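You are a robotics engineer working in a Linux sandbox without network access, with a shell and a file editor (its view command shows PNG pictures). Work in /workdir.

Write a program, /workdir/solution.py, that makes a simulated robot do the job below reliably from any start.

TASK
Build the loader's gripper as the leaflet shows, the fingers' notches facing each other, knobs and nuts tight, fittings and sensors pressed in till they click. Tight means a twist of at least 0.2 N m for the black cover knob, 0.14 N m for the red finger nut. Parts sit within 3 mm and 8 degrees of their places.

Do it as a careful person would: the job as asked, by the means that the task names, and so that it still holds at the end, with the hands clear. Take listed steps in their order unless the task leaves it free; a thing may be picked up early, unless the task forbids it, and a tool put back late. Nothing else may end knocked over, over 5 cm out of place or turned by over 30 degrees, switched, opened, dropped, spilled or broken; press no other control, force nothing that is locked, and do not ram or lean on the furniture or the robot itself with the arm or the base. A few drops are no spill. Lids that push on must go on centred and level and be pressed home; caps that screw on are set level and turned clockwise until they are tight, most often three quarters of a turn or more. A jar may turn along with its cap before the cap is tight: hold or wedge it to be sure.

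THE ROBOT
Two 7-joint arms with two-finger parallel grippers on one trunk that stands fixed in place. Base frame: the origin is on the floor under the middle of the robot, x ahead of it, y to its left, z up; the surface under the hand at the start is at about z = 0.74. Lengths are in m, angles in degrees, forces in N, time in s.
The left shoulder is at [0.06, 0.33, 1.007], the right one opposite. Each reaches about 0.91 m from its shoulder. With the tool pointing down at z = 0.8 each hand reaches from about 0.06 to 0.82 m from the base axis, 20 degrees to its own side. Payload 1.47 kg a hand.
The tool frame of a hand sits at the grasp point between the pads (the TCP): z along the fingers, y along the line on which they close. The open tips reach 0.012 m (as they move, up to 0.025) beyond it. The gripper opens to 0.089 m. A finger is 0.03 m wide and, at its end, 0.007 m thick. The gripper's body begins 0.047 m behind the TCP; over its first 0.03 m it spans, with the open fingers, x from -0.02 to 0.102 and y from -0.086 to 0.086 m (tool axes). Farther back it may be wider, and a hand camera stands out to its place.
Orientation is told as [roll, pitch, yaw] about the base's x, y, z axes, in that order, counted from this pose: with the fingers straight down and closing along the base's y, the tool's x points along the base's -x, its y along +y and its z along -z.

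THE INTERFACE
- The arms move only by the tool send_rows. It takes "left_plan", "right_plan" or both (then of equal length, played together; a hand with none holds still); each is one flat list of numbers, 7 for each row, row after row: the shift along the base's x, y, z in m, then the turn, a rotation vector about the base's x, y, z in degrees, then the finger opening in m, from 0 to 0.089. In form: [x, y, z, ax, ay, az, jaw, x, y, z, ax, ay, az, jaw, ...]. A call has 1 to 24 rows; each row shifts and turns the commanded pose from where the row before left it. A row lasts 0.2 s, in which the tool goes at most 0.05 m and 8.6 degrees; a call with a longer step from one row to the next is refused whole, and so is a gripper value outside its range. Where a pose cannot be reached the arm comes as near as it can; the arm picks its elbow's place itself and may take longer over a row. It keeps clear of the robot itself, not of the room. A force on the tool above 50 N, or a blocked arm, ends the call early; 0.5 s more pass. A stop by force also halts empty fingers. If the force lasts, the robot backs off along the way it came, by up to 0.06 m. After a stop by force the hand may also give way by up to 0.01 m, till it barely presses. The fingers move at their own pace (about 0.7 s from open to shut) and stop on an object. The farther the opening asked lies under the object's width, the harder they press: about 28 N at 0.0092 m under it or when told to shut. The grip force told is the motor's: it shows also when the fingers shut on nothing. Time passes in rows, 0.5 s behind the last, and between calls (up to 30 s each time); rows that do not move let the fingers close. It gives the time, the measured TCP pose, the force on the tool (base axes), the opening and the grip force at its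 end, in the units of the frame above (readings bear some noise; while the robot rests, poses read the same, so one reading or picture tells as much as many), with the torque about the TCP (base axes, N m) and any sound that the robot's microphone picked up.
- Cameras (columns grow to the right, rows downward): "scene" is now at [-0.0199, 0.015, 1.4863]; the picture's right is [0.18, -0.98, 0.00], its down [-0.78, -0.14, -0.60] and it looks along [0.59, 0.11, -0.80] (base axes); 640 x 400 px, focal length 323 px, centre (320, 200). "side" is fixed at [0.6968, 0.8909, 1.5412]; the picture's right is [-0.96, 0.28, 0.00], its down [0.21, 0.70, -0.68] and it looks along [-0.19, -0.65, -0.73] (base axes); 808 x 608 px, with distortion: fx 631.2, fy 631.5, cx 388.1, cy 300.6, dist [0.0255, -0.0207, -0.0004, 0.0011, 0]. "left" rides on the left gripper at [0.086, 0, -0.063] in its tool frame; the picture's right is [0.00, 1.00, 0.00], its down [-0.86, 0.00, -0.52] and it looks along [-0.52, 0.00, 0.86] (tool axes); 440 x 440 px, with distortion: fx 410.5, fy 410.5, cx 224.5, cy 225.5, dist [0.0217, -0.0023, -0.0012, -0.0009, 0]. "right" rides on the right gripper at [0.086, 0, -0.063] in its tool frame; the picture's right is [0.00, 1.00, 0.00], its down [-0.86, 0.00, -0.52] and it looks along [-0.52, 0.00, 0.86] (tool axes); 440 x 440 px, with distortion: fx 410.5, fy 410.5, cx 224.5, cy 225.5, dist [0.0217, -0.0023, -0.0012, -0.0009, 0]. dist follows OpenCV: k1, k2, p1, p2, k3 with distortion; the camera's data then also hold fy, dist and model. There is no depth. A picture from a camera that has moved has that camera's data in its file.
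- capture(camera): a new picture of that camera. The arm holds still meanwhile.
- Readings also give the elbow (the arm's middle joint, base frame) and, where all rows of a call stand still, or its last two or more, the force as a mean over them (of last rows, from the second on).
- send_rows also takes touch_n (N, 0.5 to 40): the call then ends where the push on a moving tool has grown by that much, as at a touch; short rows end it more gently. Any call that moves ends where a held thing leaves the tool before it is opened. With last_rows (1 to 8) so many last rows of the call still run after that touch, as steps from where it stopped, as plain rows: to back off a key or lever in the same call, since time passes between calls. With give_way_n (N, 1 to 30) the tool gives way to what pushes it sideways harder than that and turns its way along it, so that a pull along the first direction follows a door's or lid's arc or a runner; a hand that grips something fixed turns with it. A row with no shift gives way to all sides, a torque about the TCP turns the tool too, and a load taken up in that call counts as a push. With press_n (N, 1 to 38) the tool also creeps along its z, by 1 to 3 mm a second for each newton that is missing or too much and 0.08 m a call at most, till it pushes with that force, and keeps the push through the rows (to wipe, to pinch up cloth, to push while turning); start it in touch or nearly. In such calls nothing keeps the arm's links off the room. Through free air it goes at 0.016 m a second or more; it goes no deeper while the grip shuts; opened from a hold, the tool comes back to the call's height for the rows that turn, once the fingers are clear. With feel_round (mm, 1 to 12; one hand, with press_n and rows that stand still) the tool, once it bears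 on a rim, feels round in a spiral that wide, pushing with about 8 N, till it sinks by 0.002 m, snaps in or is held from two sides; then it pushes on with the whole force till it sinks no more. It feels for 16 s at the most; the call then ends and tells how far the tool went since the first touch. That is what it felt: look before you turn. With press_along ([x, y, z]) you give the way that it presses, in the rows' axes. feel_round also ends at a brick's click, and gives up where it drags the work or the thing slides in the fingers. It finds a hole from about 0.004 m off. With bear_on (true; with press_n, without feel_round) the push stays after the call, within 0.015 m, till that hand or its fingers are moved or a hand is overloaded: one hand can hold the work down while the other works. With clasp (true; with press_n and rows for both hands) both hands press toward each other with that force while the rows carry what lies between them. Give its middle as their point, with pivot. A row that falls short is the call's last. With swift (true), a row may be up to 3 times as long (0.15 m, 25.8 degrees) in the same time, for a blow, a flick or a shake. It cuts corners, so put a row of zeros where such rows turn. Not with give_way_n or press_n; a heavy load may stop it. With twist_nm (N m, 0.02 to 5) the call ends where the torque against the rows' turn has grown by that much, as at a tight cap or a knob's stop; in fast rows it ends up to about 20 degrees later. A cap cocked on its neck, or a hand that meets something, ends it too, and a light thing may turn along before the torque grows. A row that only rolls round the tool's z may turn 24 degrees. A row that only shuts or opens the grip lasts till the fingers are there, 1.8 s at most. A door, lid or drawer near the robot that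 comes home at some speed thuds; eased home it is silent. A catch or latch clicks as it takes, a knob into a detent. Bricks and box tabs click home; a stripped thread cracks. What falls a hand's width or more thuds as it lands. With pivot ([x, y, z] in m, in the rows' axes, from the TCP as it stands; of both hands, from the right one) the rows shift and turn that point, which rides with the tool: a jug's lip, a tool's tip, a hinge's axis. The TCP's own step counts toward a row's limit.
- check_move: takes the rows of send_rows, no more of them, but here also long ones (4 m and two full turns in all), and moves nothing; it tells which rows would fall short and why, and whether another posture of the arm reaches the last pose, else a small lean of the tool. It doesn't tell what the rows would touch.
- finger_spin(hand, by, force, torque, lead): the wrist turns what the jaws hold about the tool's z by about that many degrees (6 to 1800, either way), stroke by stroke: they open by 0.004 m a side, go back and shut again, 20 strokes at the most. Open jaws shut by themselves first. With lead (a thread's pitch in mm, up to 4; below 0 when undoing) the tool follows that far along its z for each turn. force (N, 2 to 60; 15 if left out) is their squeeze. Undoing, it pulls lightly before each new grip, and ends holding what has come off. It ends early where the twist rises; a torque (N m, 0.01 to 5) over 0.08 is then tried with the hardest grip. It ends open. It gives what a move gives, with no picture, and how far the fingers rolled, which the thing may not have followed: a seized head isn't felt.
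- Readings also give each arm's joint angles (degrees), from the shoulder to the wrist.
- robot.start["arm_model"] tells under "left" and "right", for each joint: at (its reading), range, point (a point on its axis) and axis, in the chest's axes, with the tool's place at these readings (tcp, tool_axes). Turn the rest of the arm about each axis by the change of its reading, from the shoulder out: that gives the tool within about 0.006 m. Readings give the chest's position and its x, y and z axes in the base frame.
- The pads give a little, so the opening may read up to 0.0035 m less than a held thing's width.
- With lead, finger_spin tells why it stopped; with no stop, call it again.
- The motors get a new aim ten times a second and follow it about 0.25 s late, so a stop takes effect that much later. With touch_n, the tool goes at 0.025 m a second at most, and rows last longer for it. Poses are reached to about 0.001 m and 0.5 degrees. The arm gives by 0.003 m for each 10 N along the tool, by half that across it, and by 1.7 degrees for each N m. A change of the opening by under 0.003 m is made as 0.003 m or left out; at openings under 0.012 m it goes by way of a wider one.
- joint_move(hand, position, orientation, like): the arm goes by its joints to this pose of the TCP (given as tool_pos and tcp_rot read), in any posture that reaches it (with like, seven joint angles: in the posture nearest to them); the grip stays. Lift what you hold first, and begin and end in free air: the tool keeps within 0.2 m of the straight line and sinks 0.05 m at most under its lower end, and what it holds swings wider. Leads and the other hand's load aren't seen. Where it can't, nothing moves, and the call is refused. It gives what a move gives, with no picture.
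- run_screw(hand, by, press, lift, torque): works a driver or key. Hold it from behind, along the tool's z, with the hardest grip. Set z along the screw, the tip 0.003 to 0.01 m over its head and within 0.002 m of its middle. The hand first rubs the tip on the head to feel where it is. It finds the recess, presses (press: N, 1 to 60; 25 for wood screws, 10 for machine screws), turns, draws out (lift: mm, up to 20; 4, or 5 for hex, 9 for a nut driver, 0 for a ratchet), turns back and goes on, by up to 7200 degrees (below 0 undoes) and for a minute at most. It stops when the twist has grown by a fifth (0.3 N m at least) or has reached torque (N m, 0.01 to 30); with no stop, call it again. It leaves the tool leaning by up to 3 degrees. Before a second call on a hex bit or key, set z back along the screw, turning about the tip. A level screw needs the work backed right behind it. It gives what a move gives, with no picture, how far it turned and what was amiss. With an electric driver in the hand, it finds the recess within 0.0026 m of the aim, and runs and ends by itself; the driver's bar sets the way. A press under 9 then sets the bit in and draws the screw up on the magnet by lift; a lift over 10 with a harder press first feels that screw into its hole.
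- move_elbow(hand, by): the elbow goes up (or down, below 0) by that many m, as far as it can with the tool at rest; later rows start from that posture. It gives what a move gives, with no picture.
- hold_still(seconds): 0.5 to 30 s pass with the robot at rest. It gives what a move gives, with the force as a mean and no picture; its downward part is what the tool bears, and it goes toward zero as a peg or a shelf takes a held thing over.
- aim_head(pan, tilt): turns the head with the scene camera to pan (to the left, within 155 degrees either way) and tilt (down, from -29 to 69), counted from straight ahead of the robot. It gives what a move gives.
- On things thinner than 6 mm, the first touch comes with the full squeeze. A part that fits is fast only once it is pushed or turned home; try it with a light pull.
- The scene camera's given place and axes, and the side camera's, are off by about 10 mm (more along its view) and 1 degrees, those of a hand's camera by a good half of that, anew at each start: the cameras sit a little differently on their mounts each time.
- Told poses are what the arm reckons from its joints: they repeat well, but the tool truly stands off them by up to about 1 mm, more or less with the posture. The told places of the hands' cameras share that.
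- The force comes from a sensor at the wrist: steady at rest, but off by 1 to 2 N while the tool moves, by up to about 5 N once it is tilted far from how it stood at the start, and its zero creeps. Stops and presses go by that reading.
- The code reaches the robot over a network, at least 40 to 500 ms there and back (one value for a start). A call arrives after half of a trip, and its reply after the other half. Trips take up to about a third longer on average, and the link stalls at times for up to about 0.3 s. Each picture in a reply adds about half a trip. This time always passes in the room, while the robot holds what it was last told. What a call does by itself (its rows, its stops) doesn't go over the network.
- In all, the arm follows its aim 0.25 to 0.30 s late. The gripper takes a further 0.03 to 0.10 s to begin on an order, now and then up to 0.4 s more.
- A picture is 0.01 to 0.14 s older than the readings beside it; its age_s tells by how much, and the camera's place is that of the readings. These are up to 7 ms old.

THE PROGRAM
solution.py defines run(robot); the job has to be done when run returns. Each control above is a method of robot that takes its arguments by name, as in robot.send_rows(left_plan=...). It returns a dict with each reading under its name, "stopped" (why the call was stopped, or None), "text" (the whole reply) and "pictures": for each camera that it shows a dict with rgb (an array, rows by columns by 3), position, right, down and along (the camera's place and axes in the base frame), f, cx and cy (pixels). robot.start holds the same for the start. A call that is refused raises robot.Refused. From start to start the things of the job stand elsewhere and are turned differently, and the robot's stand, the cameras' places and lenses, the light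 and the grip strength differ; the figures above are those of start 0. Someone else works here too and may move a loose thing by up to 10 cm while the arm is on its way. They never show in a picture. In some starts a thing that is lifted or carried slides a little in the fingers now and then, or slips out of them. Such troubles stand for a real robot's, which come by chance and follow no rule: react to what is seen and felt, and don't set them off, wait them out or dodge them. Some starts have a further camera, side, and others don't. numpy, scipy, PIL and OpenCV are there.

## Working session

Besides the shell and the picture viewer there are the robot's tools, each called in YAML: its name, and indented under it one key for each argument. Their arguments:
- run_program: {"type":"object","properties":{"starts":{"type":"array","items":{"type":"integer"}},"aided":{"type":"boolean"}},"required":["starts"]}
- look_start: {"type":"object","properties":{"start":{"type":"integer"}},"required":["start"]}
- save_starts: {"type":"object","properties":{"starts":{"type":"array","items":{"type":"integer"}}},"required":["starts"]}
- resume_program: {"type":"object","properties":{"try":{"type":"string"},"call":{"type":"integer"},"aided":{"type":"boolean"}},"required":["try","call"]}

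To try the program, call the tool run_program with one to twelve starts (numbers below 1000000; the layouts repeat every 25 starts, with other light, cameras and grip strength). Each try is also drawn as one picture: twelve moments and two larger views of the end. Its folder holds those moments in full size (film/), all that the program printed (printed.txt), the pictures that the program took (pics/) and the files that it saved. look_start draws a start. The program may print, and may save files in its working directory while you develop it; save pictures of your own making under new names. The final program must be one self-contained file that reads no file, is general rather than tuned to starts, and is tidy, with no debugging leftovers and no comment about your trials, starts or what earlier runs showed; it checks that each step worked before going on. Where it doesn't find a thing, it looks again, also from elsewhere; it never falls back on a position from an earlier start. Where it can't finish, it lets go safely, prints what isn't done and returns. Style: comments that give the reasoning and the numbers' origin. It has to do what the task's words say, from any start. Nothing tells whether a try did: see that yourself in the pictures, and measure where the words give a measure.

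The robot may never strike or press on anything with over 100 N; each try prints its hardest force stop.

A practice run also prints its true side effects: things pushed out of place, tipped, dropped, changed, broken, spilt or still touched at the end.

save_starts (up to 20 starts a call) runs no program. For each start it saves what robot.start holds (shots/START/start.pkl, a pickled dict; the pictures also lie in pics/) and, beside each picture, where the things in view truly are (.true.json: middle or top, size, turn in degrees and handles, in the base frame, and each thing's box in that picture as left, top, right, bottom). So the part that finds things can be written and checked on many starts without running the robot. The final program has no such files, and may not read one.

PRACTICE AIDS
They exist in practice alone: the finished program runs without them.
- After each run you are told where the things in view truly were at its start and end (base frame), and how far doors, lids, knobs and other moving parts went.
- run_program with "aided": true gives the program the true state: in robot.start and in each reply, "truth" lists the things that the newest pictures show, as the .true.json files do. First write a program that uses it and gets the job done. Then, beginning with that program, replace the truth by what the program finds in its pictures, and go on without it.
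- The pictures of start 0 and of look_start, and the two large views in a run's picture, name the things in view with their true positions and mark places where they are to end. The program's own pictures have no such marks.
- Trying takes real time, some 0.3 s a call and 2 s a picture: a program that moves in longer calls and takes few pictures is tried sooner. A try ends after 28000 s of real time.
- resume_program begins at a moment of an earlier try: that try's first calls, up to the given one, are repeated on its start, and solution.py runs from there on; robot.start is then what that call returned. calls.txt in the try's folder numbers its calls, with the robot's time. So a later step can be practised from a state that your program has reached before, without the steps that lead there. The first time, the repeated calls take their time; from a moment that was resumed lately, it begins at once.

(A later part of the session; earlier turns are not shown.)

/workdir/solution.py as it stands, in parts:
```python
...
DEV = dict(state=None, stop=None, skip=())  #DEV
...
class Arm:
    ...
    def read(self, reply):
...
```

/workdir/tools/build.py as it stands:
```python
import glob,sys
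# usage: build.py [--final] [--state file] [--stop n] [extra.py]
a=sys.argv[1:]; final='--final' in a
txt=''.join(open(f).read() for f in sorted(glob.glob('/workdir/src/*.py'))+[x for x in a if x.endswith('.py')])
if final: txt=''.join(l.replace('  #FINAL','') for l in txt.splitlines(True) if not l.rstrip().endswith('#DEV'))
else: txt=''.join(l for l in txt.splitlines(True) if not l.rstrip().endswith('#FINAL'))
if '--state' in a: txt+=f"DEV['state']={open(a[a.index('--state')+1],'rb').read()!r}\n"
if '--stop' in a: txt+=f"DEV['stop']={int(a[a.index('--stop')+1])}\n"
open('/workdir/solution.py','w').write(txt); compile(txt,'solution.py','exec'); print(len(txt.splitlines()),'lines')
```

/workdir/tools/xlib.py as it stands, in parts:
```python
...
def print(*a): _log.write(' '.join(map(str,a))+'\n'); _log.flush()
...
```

```bash
cd /workdir && cut -c1-220 runs/031_start126/log.txt | head -30; grep -h pressed runs/031_start126/log.txt
```

```text
    #2 t=1989.0 l joints [-28. -44.  -8. 148.  15.  51. -41.] [ 379.7  499.9 1062.4] [0.3, 31.0, -179.9] e [0. 0. 0.] F [ 0.9 -0.5 -1.6] Mz 0.04 w 0.0887 [-28 -44  -8 148  15  51 -41]
    #3 t=1990.2 r 3  [ 415.6 -112.7  850.1] [9.9, 29.6, -76.4] e [ 0.3 -1.1  0. ] F [-0.2 -0.4  0.6] Mz -0.07 w 0.0053 [-77  38  92 151 -26  21 -66]
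    #4 t=1991.0 r joints [-77.  38.  92. 151. -26.  21. -66.] [ 415.4 -112.5  850.1] [9.8, 29.6, -76.4] e [-0.2  0.2  0. ] F [-0.2 -0.3  0.5] Mz -0.06 w 0.0053 [-77  39  92 151 -26  21 -66]
STEP 14 left sensor at #4 call 1241 real 1193
  VIA
    #5 t=1994.4 r 10  [ 415.8 -112.6 1000.5] [9.9, 29.6, -76.4] e [0.2 0.1 0.5] F [-0.2 -0.4  0.6] Mz -0.06 w 0.0053 [-91  48 120 140 -21  48 -58]
    #6 t=1995.4 r 2  [ 449.8 -199.5 1000.6] [10.0, 29.7, -76.2] e [-0.2  0.5  0.6] F [-0.1 -0.3  0.6] Mz -0.05 w 0.0053 [-97  53 115 135 -23  57 -68]
    #7 t=1998.9 r joints [ 18. -12.  -0. 125.  -0.  68.  18.] [ 450.1 -199.8  999.8] [-0.2, -0.1, 179.8] e [ 0.1  0.2 -0.2] F [-0.5  1.1  0.5] Mz -0.02 w 0.0053 [ 18 -12   1 124   0  68  18]
    #8 t=2000.3 r 1  [ 450.2 -199.7  999.8] [-0.2, -0.2, 179.8] e [ 0.2  0.3 -0.2] F [-0.5  1.1  0.3] Mz -0.03 w 0.0887 [ 18 -12   1 124   0  68  18]
    #9 t=2001.4 r joints [ 21. -16.   1. 135.  -0.  56.  16.] [ 441.3 -182.1  971.6] [-1.1, 6.0, -174.1] e [ 0.2  0.6 -0.1] F [-0.4  1.1  0.5] Mz -0.04 w 0.0887 [ 19 -16   2 134   0  56  15]
    #10 t=2002.8 r joints [ 32. -38.   1. 161.  -2.  25.   5.] [ 382.9 -124.9  971.5] [0.1, 31.0, -149.9] e [ 0.2 -0.6 -0.2] F [ 0.1 -0.1  1.5] Mz -0.02 w 0.0887 [ 32 -38   2 162  -2  25   4]
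    #11 pic right
    #12 t=2004.1 r joints [ 31. -32.   2. 159.  -1.  25.   4.] [ 391.6 -118.9  959.1] [0.2, 28.7, -149.8] e [ 0.2  0.1 -0.5] F [-0.2  0.1  1.4] Mz -0.04 w 0.0887 [ 31 -33   2 159  -2  25   4]
    #13 t=2005.4 r joints [ 32.  -9.   1. 131.  -1.  45.   3.] [452.7 -82.8 959.4] [-0.1, 11.9, -150.0] e [ 0.1  0.3 -0.2] F [-0.7  0.7  0.6] Mz -0.05 w 0.0887 [ 32  -9   1 131   0  46   3]
    #14 t=2006.7 r joints [ 32.   8.  -0. 109.  -0.  63.   2.] [491.2 -61.7 959.8] [0.1, 0.0, -150.0] e [0.1 0.  0.2] F [-0.6  0.9  0.3] Mz -0.03 w 0.0887 [ 31   7   1 109   0  63   2]
    #15 pic right
    #16 t=2009.8 r joints [ 40. -13.   0. 132.  -0.  61. -99.] [365.1 -73.9 959.5] [0.1, 0.0, -41.2] e [ 0.   0.7 -0. ] F [-0.5  1.1  0.4] Mz -0.02 w 0.0887 [  36  -13    4  132    1   61 -100]
    #17 t=2011.1 r joints [  42.  -18.    0.  137.   -0.   62. -123.] [336.7 -82.  959.2] [0.2, -0.1, -15.0] e [ 0.3  0.1 -0.3] F [-0.6  1.2  0.3] Mz -0.02 w 0.0887 [  40  -19    2  137    1   61 -124]
    #18 pic right
    error [-0.4103  0.5558 -0.0895] [-0.0025  0.0125  0.0818] (np.float64(0.9413144576358992), 281)
    error [ 0.1496  0.1933 -0.2337] [-0.0031 -0.0269  0.0423] (np.float64(0.9576270671091551), 236)
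    error [-1.0072  0.4861 -0.5645] [-0.0204  0.0611  0.0929] (np.float64(0.8991390476599634), 356)
  HUNT sensor 0.14 merit 1.047 [ 428.7541 -134.5955  749.7046] from [ 418. -104.  784.] tipped 4.751 [11, 15, 18] [0.6771 0.6316 0.6279]
    #19 t=2019.4 r joints [ 38. -10.  -1. 152.   2.  29. -88.] [368.8 -91.2 853. ] [9.2, 1.8, -56.4] e [ 0.2 -0.1 -0.3] F [-0.5  0.7  0.5] Mz -0.05 w 0.0887 [ 37 -10   1 151   3  29 -88]
    #20 t=2021.5 r joints [ 35. -15.  -6. 168.   3.  -1. -18.] [ 394.4 -142.7  850.2] [6.3, 27.3, -134.4] e [ 0.2 -0.2 -0.6] F [0.  0.4 1.3] Mz -0.04 w 0.0887 [ 35 -15  -6 168   2  -1 -18]
    #21 t=2022.6 r joints [ 34. -16.  -6. 171.   3.  -7.  -6.] [ 393.8 -154.8  851. ] [-0.1, 31.2, -149.9] e [0.5 0.3 0.2] F [-0.1  0.1  1.5] Mz -0.04 w 0.0887 [ 36 -16  -7 171   8  -7 -10]
    #22 pic right
    #23 t=2024.7 r joints [ 28.   2.  -0. 134.  -0.  44.  -2.] [ 443.7 -126.1  857. ] [0.1, 0.2, -150.2] e [ 0.2  0.  -0.5] F [-0.7  1.1  0.4] Mz -0.03 w 0.0887 [ 31   2  -3 134   0  44  -2]
    #24 pic right
    #25 t=2028.5 r joints [ 26.  -3.  -0. 140.  -0.  43. 131.] [ 424.  -150.7  857.6] [0.0, -0.2, 75.0] e [-0.3  0.4  0.1] F [-0.5  1.1  0.4] Mz -0.02 w 0.0887 [ 28  -3  -2 140   0  43 131]
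    pressed True 0.001739 [-7.  -3.4 17.2]
    pressed True 0.1742 [-8.4 -1.7 20.8]
```

```bash
cd /workdir && python3 tools/build.py --final && cp solution.py backup_final_b.py && awk 'length>120' solution.py | wc -l && sed -n 1,460p solution.py
```

```text
2538 lines
0
"""Builds the loader's gripper from the parts on the mat, in the leaflet's order.

Seeing: each part has a small model, which is found in the hand cameras' pictures by its colour
and then fitted by its edges. The share of a model's edges that a picture bears out is called its
support: 0.6 to 0.9 for a right pose, under 0.4 for one that is off by a millimetre or more. The
fixed body serves to calibrate both cameras, and as the reference just before each insertion.

Planning: arm, grasp and goal are chosen by cost, over a height map of the table and the arm model.
Costs have no unit; 1 stands for a mild drawback, such as a hand that leans by 15 degrees.

Doing: each step takes a part, watches it in the fingers, lowers it in by touch, screws it tight or
presses it till it clicks, and looks whether it sits. A step that fails raises Trouble and is tried
anew; a part that has fallen is looked for and laid back on the mat first.
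"""

import functools
import itertools

import cv2
import numpy as np
from scipy import ndimage, optimize, spatial
from scipy.spatial.transform import Rotation

MM = 0.001
UP = np.array([0.0, 0.0, 1.0])
DOWN_TOOL = np.diag([-1.0, 1.0, -1.0])  # tool axes at roll = pitch = yaw = 0
HANDS = ("left", "right")


class Trouble(Exception):
    """A step did not work out; the caller looks again and retries."""


# --------------------------------------------------------------------------
# Poses: 4 x 4 matrices, metres; angles in degrees
# --------------------------------------------------------------------------

def turn(vector):
    return Rotation.from_rotvec(vector, degrees=True).as_matrix()


def turn_vector(matrix):
    return Rotation.from_matrix(matrix).as_rotvec(degrees=True)


def pose(position=(0, 0, 0), axes=None):
    T = np.eye(4)
    T[:3, 3] = position
    if axes is not None:
        T[:3, :3] = axes
    return T


def flat_pose(x, y, z, yaw=0.0):
    return pose((x, y, z), turn((0, 0, yaw)))


def inverse(T):
    return np.linalg.inv(T)  # with the transpose, rounding errors would grow at each update of a pose


def apply(T, points):
    return np.asarray(points, float) @ T[:3, :3].T + T[:3, 3]


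def apply_each(poses, points):
    """The points under each of many poses."""
    return points @ poses[:, :3, :3].transpose(0, 2, 1) + poses[:, None, :3, 3]


def shifted(T, shift):
    return pose(T[:3, 3] + shift, T[:3, :3])


def raised(poses, height):
    higher = np.array(poses, float)
    higher[..., 2, 3] += height
    return higher


def nudged(T, six):
    """T shifted (mm) and turned (degrees) along its own axes."""
    return T @ pose(np.asarray(six[:3]) * MM, turn(six[3:]))


def yaw_of(T):
    return np.degrees(np.arctan2(T[1, 0], T[0, 0]))


def wrap(angle, period=360.0):
    return (angle + period / 2) % period - period / 2


def unit(v):
    return v / np.linalg.norm(v, axis=-1, keepdims=True)


def angle_between(a, b):
    return np.degrees(np.arccos(np.clip((a * b).sum(-1), -1, 1)))


def apart(A, B):
    """Distance and angle between two poses."""
    return (np.linalg.norm(A[:3, 3] - B[:3, 3]),
            np.linalg.norm(turn_vector(A[:3, :3] @ B[:3, :3].T)))


def tool_axes(yaw, pitch=0.0, roll=0.0):
    """Pitch above 0 raises the camera's side of the hand."""
    return Rotation.from_euler("xyz", (roll, pitch, yaw), degrees=True).as_matrix() @ DOWN_TOOL


def tilt_of(tools):
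    """How far tool poses lean from pointing straight down."""
    return angle_between(tools[..., :3, 2], -UP)


# --------------------------------------------------------------------------
# Shapes: stacks of prisms and cylinders, given in mm
# --------------------------------------------------------------------------

COLOURS = ("none", "any", "mat", "grey", "light", "dark", "red", "orange", "brass", "blue", "wood")


def rect(x0, x1, y0, y1):
    return np.array([[x0, y0], [x1, y0], [x1, y1], [x0, y1]], float)


def square(side):
    return rect(-side / 2, side / 2, -side / 2, side / 2)


def polar(radii, angles):
    a = np.radians(angles)
    return np.c_[radii * np.cos(a), radii * np.sin(a)]


def level_ways(bearings):
    return np.c_[polar(1.0, np.array(bearings, float)), np.zeros(len(bearings))]


def in_polygon(corners, x, y):
    inside = np.zeros(x.shape, bool)
    for (ax, ay), (bx, by) in zip(corners, np.roll(corners, -1, 0)):
        if ay != by:
            inside ^= ((ay > y) != (by > y)) & (x < ax + (y - ay) * (bx - ax) / (by - ay))
    return inside


class Solid:
    """A prism (corners) or a cylinder (centre and radius) along z; without a colour, a hole."""

    def __init__(self, outline, radius, z0, z1, colour):
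        self.outline, self.radius, self.colour = outline, radius, colour
        low, high = (outline.min(0), outline.max(0)) if radius is None else (outline - radius, outline + radius)
        self.low, self.high = np.r_[low, z0], np.r_[high, z1]

    def contains(self, points):
        x, y, z = np.moveaxis(points, -1, 0)
        (x0, y0, z0), (x1, y1, z1) = self.low, self.high
        hit = (z > z0) & (z < z1) & (x > x0) & (x < x1) & (y > y0) & (y < y1)
        if self.radius is None:
            hit[hit] = in_polygon(self.outline, x[hit], y[hit])
        else:
            hit[hit] = np.hypot(x[hit] - self.outline[0], y[hit] - self.outline[1]) < self.radius
        return hit


class Shape:
    """A solid, and points along those of its edges that show in a picture.

    `show` names the edges to use: t(op), b(ottom) and s(ides).
    """

    def __init__(self, step=1.5):
        self.step = step
        self.colour = "light"
        self.solids = []
        self.points = np.zeros((0, 3))
        self.tangents = np.zeros((0, 3))
        self.limbs = []

    def paint(self, colour):
        """Sets the colour of the solids that follow."""
        self.colour = colour
        return self

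    def count(self, length):
        return max(1, int(round(length / self.step)))

    def add_edge(self, points, tangents):
        self.points = np.r_[self.points, points * MM]
        self.tangents = np.r_[self.tangents, np.broadcast_to(tangents, points.shape)]

    def line(self, a, b):
        a, b = np.array(a, float), np.array(b, float)
        n = self.count(np.linalg.norm(b - a))
        self.add_edge(a + np.outer((np.arange(n) + 0.5) / n, b - a), unit(b - a))
        return self

    def ring(self, radius, z, at=(0, 0)):
        n = max(12, self.count(2 * np.pi * radius))
        spokes = polar(1.0, np.arange(n) * 360 / n)
        self.add_edge(np.c_[at + radius * spokes, np.full(n, z)],
                      np.c_[-spokes[:, 1], spokes[:, 0], np.zeros(n)])
        return self

    def prism(self, corners, z0, z1, show="t", hole=False):
        self.solids.append(Solid(corners * MM, None, z0 * MM, z1 * MM, None if hole else self.colour))
        for a, b in zip(corners, np.roll(corners, -1, 0)):
            for key, z in (("t", z1), ("b", z0)):
                if key in show:
                    self.line((*a, z), (*b, z))
            if "s" in show:
                self.line((*a, z0), (*a, z1))
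        return self

    def cylinder(self, radius, z0, z1, show="t", hole=False, at=(0, 0)):
        centre = np.array(at, float) * MM
        self.solids.append(Solid(centre, radius * MM, z0 * MM, z1 * MM, None if hole else self.colour))
        for key, z in (("t", z1), ("b", z0)):
            if key in show:
                self.ring(radius, z, at)
        if "s" in show:
            n = self.count(z1 - z0)
            self.limbs.append((centre, radius * MM, (z0 + (z1 - z0) * (np.arange(n) + 0.5) / n) * MM))
        return self

    def edges(self, eye):
        """Edge points and tangents; the outline of a cylinder depends on the eye."""
        points, tangents = [self.points], [self.tangents]
        for centre, radius, heights in self.limbs:
            to_eye = eye[:2] - centre
            bearing = np.degrees(np.arctan2(to_eye[1], to_eye[0]))
            half = np.degrees(np.arccos(min(1.0, radius / np.linalg.norm(to_eye))))
            for xy in centre + polar(radius, [bearing - half, bearing + half]):
                points.append(np.c_[np.tile(xy, (len(heights), 1)), heights])
                tangents.append(np.tile(UP, (len(heights), 1)))
        return np.concatenate(points), np.concatenate(tangents)

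    def contains(self, points):
        inside = np.zeros(points.shape[:-1], bool)
        for solid in self.solids:
            inside = inside | solid.contains(points) if solid.colour else inside & ~solid.contains(points)
        return inside

    def bounds(self):
        solids = [solid for solid in self.solids if solid.colour]
        return np.array([np.min([s.low for s in solids], 0), np.max([s.high for s in solids], 0)])

    def with_all_edges(self):
        """The same solid for a part that may lie any way up."""
        twin, (low, high) = Shape(self.step), self.bounds()
        for solid in self.solids:
            z0, z1 = max(solid.low[2], low[2] - 0.01 * MM) / MM, min(solid.high[2], high[2] + 0.01 * MM) / MM
            hole = not solid.colour
            show = "tb" if hole or len(solid.outline) > 8 else "tbs"
            if solid.radius is None:
                twin.prism(solid.outline / MM, z0, z1, show, hole)
            else:
                twin.cylinder(solid.radius / MM, z0, z1, show, hole, solid.outline / MM)
        return twin

    def skin(self, step):
        """Points of a grid that lie just under the surface, and their colours."""
        faces = np.array([(s.low + 0.1 * MM, s.high - 0.1 * MM) for s in self.solids if s.colour]).reshape(-1, 3)
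        spans = [np.union1d(np.arange(at.min(), at.max(), step), at) for at in faces.T]
        grid = np.stack(np.meshgrid(*spans, indexing="ij"), -1)
        inside = self.contains(grid)
        points = grid[inside & ~ndimage.binary_erosion(inside)]
        colours = np.zeros(len(points), int)
        for solid in self.solids:
            if solid.colour:
                colours[solid.contains(points)] = COLOURS.index(solid.colour)
        return points, colours


class Stack:
    """Shapes at fixed poses, which are fitted as one."""

    def __init__(self, members):
        self.members = members

    def edges(self, eye):
        edges = [(T, *shape.edges(apply(inverse(T), eye))) for shape, T in self.members]
        return (np.concatenate([apply(T, points) for T, points, _ in edges]),
                np.concatenate([tangents @ T[:3, :3].T for T, _, tangents in edges]))

    def contains(self, points):
        return np.any([shape.contains(apply(inverse(T), points)) for shape, T in self.members], 0)


# --------------------------------------------------------------------------
# The kit. Sizes (mm) were measured in close-ups of the hand cameras; as edges
# are bevelled, they are the sizes at which the edges show.
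# --------------------------------------------------------------------------

def toothed(count, root, tip, root_half, tip_half):
    """Outline of a gear or star; a tooth's half-widths are shares of the pitch."""
    angles = np.add.outer(np.arange(count), [-root_half, -tip_half, tip_half, root_half]) * 360 / count
    return polar(np.tile([root, tip, tip, root], count), angles.ravel())


def spins(step):
    return [pose(axes=turn((0, 0, angle))) for angle in np.arange(0, 360, step)]


def with_flips(turns, thickness):
    """Adds the same turns for a flat part lying on its other face."""
    return turns + [T @ pose((0, 0, thickness * MM), turn((180, 0, 0))) for T in turns]


class Rest:
    """A way to lie on a level surface: how the part is tipped, and after what yaw it looks the same."""

    def __init__(self, tip=(0, 0, 0), period=360, lift=0.0):
        self.axes, self.period, self.lift = turn(tip), period, lift * MM


class Grip:
    """Where the pads go: the middle of the gripped faces, the bearings of the closing line in the part's
    xy plane (None for its z), the width, and how far the tips reach past the middle, at best and at least."""

    def __init__(self, middle, bearings, width, depth=5, least=0):
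        self.middle, self.width = np.array(middle) * MM, width * MM
        self.lines = UP[None] if bearings is None else level_ways(bearings)
        self.depth, self.least = depth * MM, least * MM


class Kind:
    """`alike` lists the poses, relative to a place, that all count as sitting in that place.
    The part is mounted with `grip`; its `spare_grips` only serve to free it from a tight spot."""

    def __init__(self, name, shape, rests, grip=None, alike=(np.eye(4),), spare_grips=()):
        self.name, self.shape, self.rests, self.alike = name, shape, rests, alike
        self.grip, self.spare_grips = grip, spare_grips
        low, high = shape.bounds()
        self.middle, self.radius = (low + high) / 2, np.linalg.norm(high - low) / 2
        self.grain = float(np.clip(self.radius / 55, 0.7 * MM, 2 * MM))
        self.skin, self.colours = shape.skin(self.grain)
        self.centre = self.skin.mean(0)  # about that of its weight
        self.bulk = np.median(np.linalg.norm(self.skin - self.centre, axis=1))
        self.main_colour = COLOURS[np.bincount(self.colours).argmax()]
        self.tumbled_shape = shape.with_all_edges()

    def lying(self, rest, x, y, level, yaw):
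        """The pose of the part at rest on that level, its middle over (x, y)."""
        middle = rest.axes @ self.middle
        foot = (self.skin @ rest.axes[2]).min() - 0.1 * MM
        return flat_pose(x, y, level + rest.lift, yaw) @ pose((-middle[0], -middle[1], -foot), rest.axes)

    def tipped_by(self, ups):
        """For directions in the part's frame that point up: by how much it is tipped from its usual rest."""
        usual = np.array([alike[:3, :3] @ self.rests[0].axes[2] for alike in self.alike])
        return angle_between(ups[..., None, :], usual).min(-1)

    def settled(self, T, level):
        """The pose in its usual rest on that level that is nearest to T."""
        rest = self.rests[-1]
        axes = max(((T @ alike)[:3, :3] @ rest.axes.T for alike in self.alike), key=lambda axes: axes[2, 2])
        return self.lying(rest, *apply(T, self.middle)[:2], level, yaw_of(axes))


def body_shape():
    """Origin on the table under the pin; the manifold lies toward -x."""
    shape = Shape(2.5).paint("grey").prism(rect(-71.6, 41.6, -134.6, 134.6), 0, 7.6)
    for x, y in itertools.product((-62, 32), (-125, 125)):
        shape.cylinder(5.1, 7, 9.7, at=(x, y))
    shape.prism(rect(-66.85, -29, -99.9, 99.9), 7, 30, "").prism(rect(-29.8, 29.8, -114.7, 114.7), 7, 47.7)
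    shape.line((-66.85, -99.9, 30), (-66.85, 99.9, 30))
    shape.prism(rect(-23.66, 23.66, -70.14, 70.14), 36.2, 47.71, "tb", hole=True)
    shape.step = 1.0
    for side in (-1, 1):
        shape.line((-66.85, side * 99.9, 30), (-30, side * 99.9, 30))
        shape.cylinder(5.07, 18, 30.01, hole=True, at=(-50, side * 26))
        shape.cylinder(6.3, 18, 30.01, hole=True, at=(-50, side * 80))
        shape.cylinder(3.92, 47, 62, "s", at=(0, side * 98)).cylinder(2.96, 62, 63.2, at=(0, side * 98))
    return shape.cylinder(4.05, 36, 57, "s").cylinder(3.03, 57, 58.2)


def rack_shape():
    """Origin under the post; the toothed bar runs toward -x."""
    corners = np.array([(13.6, -22.67), (13.6, 22.67), (-87.7, 22.67), (-87.7, 12.35), (-13.6, 12.35), (-13.6, -22.67)])
    shape = Shape(1.2).prism(corners, 0, 11.3, "")
    for i, z in itertools.product((0, 1, 2, 4, 5), (0, 11.3)):  # the toothed side gives no straight edge
        shape.line((*corners[i], z), (*corners[(i + 1) % 6], z))
    shape.prism(rect(-10.66, 10.66, -11.1, 11.1), 11, 19.5).prism(square(13.52), 19, 44.5, "ts")
    return shape.cylinder(2.97, 44, 54, "s").cylinder(2.0, 54, 55)


def cover_shape():
    shape = Shape(2.0).prism(rect(-112.8, 112.8, -29.1, 29.1), 0, 6).cylinder(9, -1, 6.01, hole=True)
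    for side in (-1, 1):
        shape.prism(rect(side * 37.6, side * 68.3, -11.75, 11.75), -1, 6.01, hole=True)
        shape.cylinder(4.4, -1, 6.01, hole=True, at=(side * 98, 0))
    return shape


def plug_shape(colour, radius):
    """The 12 mm plug of a sensor or fitting, with its chamfered end at the origin."""
    return Shape(0.8).paint(colour).cylinder(radius - 0.9, 0, 1.3, "b").cylinder(radius, 1.2, 12.3, "s")


ON_SIDE = (0, 90, 0)
ALL_ROUND = range(0, 180, 15)
FINGER_OUTLINE = np.array([(13.7, 19.76), (-38.6, 19.76), (-38.6, 19), (-19.75, 0),
                           (-38.6, -19), (-38.6, -19.76), (13.7, -19.76)])

BODY = Kind("body", body_shape(), [Rest()])
HOLDER = Kind("wooden holder", Shape(2.5).paint("wood").prism(rect(-95, 95, -19, 19), 0, 18), [Rest(period=180)])
TRESTLE = Kind(
    "trestle",
    Shape(2.0).paint("wood").prism(rect(-84, -72, -24, 24), 0, 14).prism(rect(72, 84, -24, 24), 0, 14)
    .prism(rect(-72, 72, -8, 8), 0, 4),
    [Rest(period=180)])
PINION = Kind(
    "pinion",
    Shape(0.8).paint("brass").prism(toothed(14, 9, 11.6, 0.36, 0.13), 0, 11.2, "")
    .cylinder(8.44, 11, 27.7, "ts").cylinder(4.4, -1, 27.71, hole=True),
    [Rest(period=0)], Grip((0, 0, 21), ALL_ROUND, 17, 7, 0), spins(15), [Grip((0, 0, 14), None, 27.7)])
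RACK = Kind(
    "rack", rack_shape(), [Rest()], Grip((0, 0, 34), (0, 90), 14, 11, 2),
    spare_grips=[Grip((0, 0, 5.6), (90,), 45.3), Grip((0, -6, 5.6), (0,), 27.2),  # its foot, and its bar
                 Grip((-35, 17, 5.6), (90,), 11.5), Grip((-35, 17, 5.6), None, 11.3)])
COVER = Kind(
    "cover", cover_shape(), [Rest(period=180, lift=14), Rest(period=180)],  # on its trestle, or flat
    Grip((0, 0, 3), (90,), 58.5, 5, 0), with_flips(spins(180), 6),
    [Grip((x, 0, 3), (90,), 58.5) for x in (-40, 40, -75, 75)] + [Grip((0, y, 3), None, 6) for y in (-20, 20)])
KNOB = Kind(
    "knob",
    Shape(0.8).paint("dark").cylinder(10, 0, 5, "").prism(toothed(8, 12.1, 15, 0.38, 0.125), 4.5, 15.6)
    .cylinder(4.22, -1, 15.61, hole=True),
    [Rest(period=45)], Grip((0, 0, 10), np.arange(22.5, 180, 45), 28.5, 5.5, -1), spins(15),
    [Grip((0, 0, 7.8), None, 15.6)])
RISER = Kind(
    "riser", Shape(0.8).paint("blue").prism(square(25.8), 0, 11.9, "tbs").prism(square(15.45), -1, 11.91, hole=True),
    [Rest(period=90)], Grip((0, 0, 6), (0, 90), 26, 4, -2.5), with_flips(spins(90), 11.9), [Grip((0, 0, 6), None, 12)])
FINGER = Kind(
    "notched finger", Shape(1.0).prism(FINGER_OUTLINE, 0, 14, "tb").prism(square(15.07), -1, 14.01, hole=True),
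    [Rest()], Grip((-6, 0, 7), (90,), 40, 4.5, -2), with_flips(spins(360), 14),
    [Grip((-6, y, 7), None, 14) for y in (-12, 12)] + [Grip((-12.5, 0, 7), (0,), 52.3)])
NUT = Kind(
    "nut",
    Shape(0.8).paint("red").cylinder(9.2, 0, 4.5, "").cylinder(11.75, 4, 15.8, "ts")
    .cylinder(3.6, -1, 15.81, hole=True),
    [Rest(period=0)], Grip((0, 0, 10), ALL_ROUND, 24, 5.5, -1), spins(15), [Grip((0, 0, 7.9), None, 15.8)])
SENSOR = Kind(
    "sensor",
    plug_shape("grey", 5.97).cylinder(5.53, 35, 42.3, "ts").paint("orange").cylinder(8.49, 12.15, 36, "tbs"),
    [Rest(ON_SIDE)], Grip((0, 0, 28), ALL_ROUND, 17, 7, 3), spins(10), [Grip((0, 0, 21.2), None, 42.3)])
FITTING = Kind(
    "fitting",
    plug_shape("brass", 4.72).prism(polar(9.4, np.arange(30, 360, 60)), 12.2, 24.75, "tbs")
    .paint("blue").cylinder(6.8, 24.7, 30.85, "ts"),
    [Rest(ON_SIDE)], Grip((0, 0, 22), ALL_ROUND, 18.8, 6.5, 3), spins(10), [Grip((0, 0, 15.4), None, 30.9)])
WOODEN_KINDS = (HOLDER, TRESTLE)
LOOSE_KINDS = (PINION, RACK, COVER, KNOB, RISER, FINGER, NUT, SENSOR, FITTING)


# --------------------------------------------------------------------------
```

```bash
cd /workdir && python3 - <<'E'
import ast,re
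src=open('solution.py').read(); t=ast.parse(src)
names=set()
for n in ast.walk(t):
    if isinstance(n,(ast.FunctionDef,ast.ClassDef)): names.add(n.name)
for n in t.body:
    if isinstance(n,ast.Assign):
        for x in ast.walk(n.targets[0]):
            if isinstance(x,ast.Name): names.add(x.id)
    if isinstance(n,(ast.Import,ast.ImportFrom)):
        for a in n.names: names.add(a.asname or a.name)
print([n for n in names if len(re.findall(r'\b'+n+r'\b',src))<2])
print(re.findall(r'.*(?:DEV|FINAL|log\(|open\(|truth|pickle).*',src))
E
```

```text
['__bool__']
['    red, green, blue = np.moveaxis(np.log(cv2.GaussianBlur(rgb.astype(np.float32), (0, 0), 0.7) + 6), -1, 0)']
```

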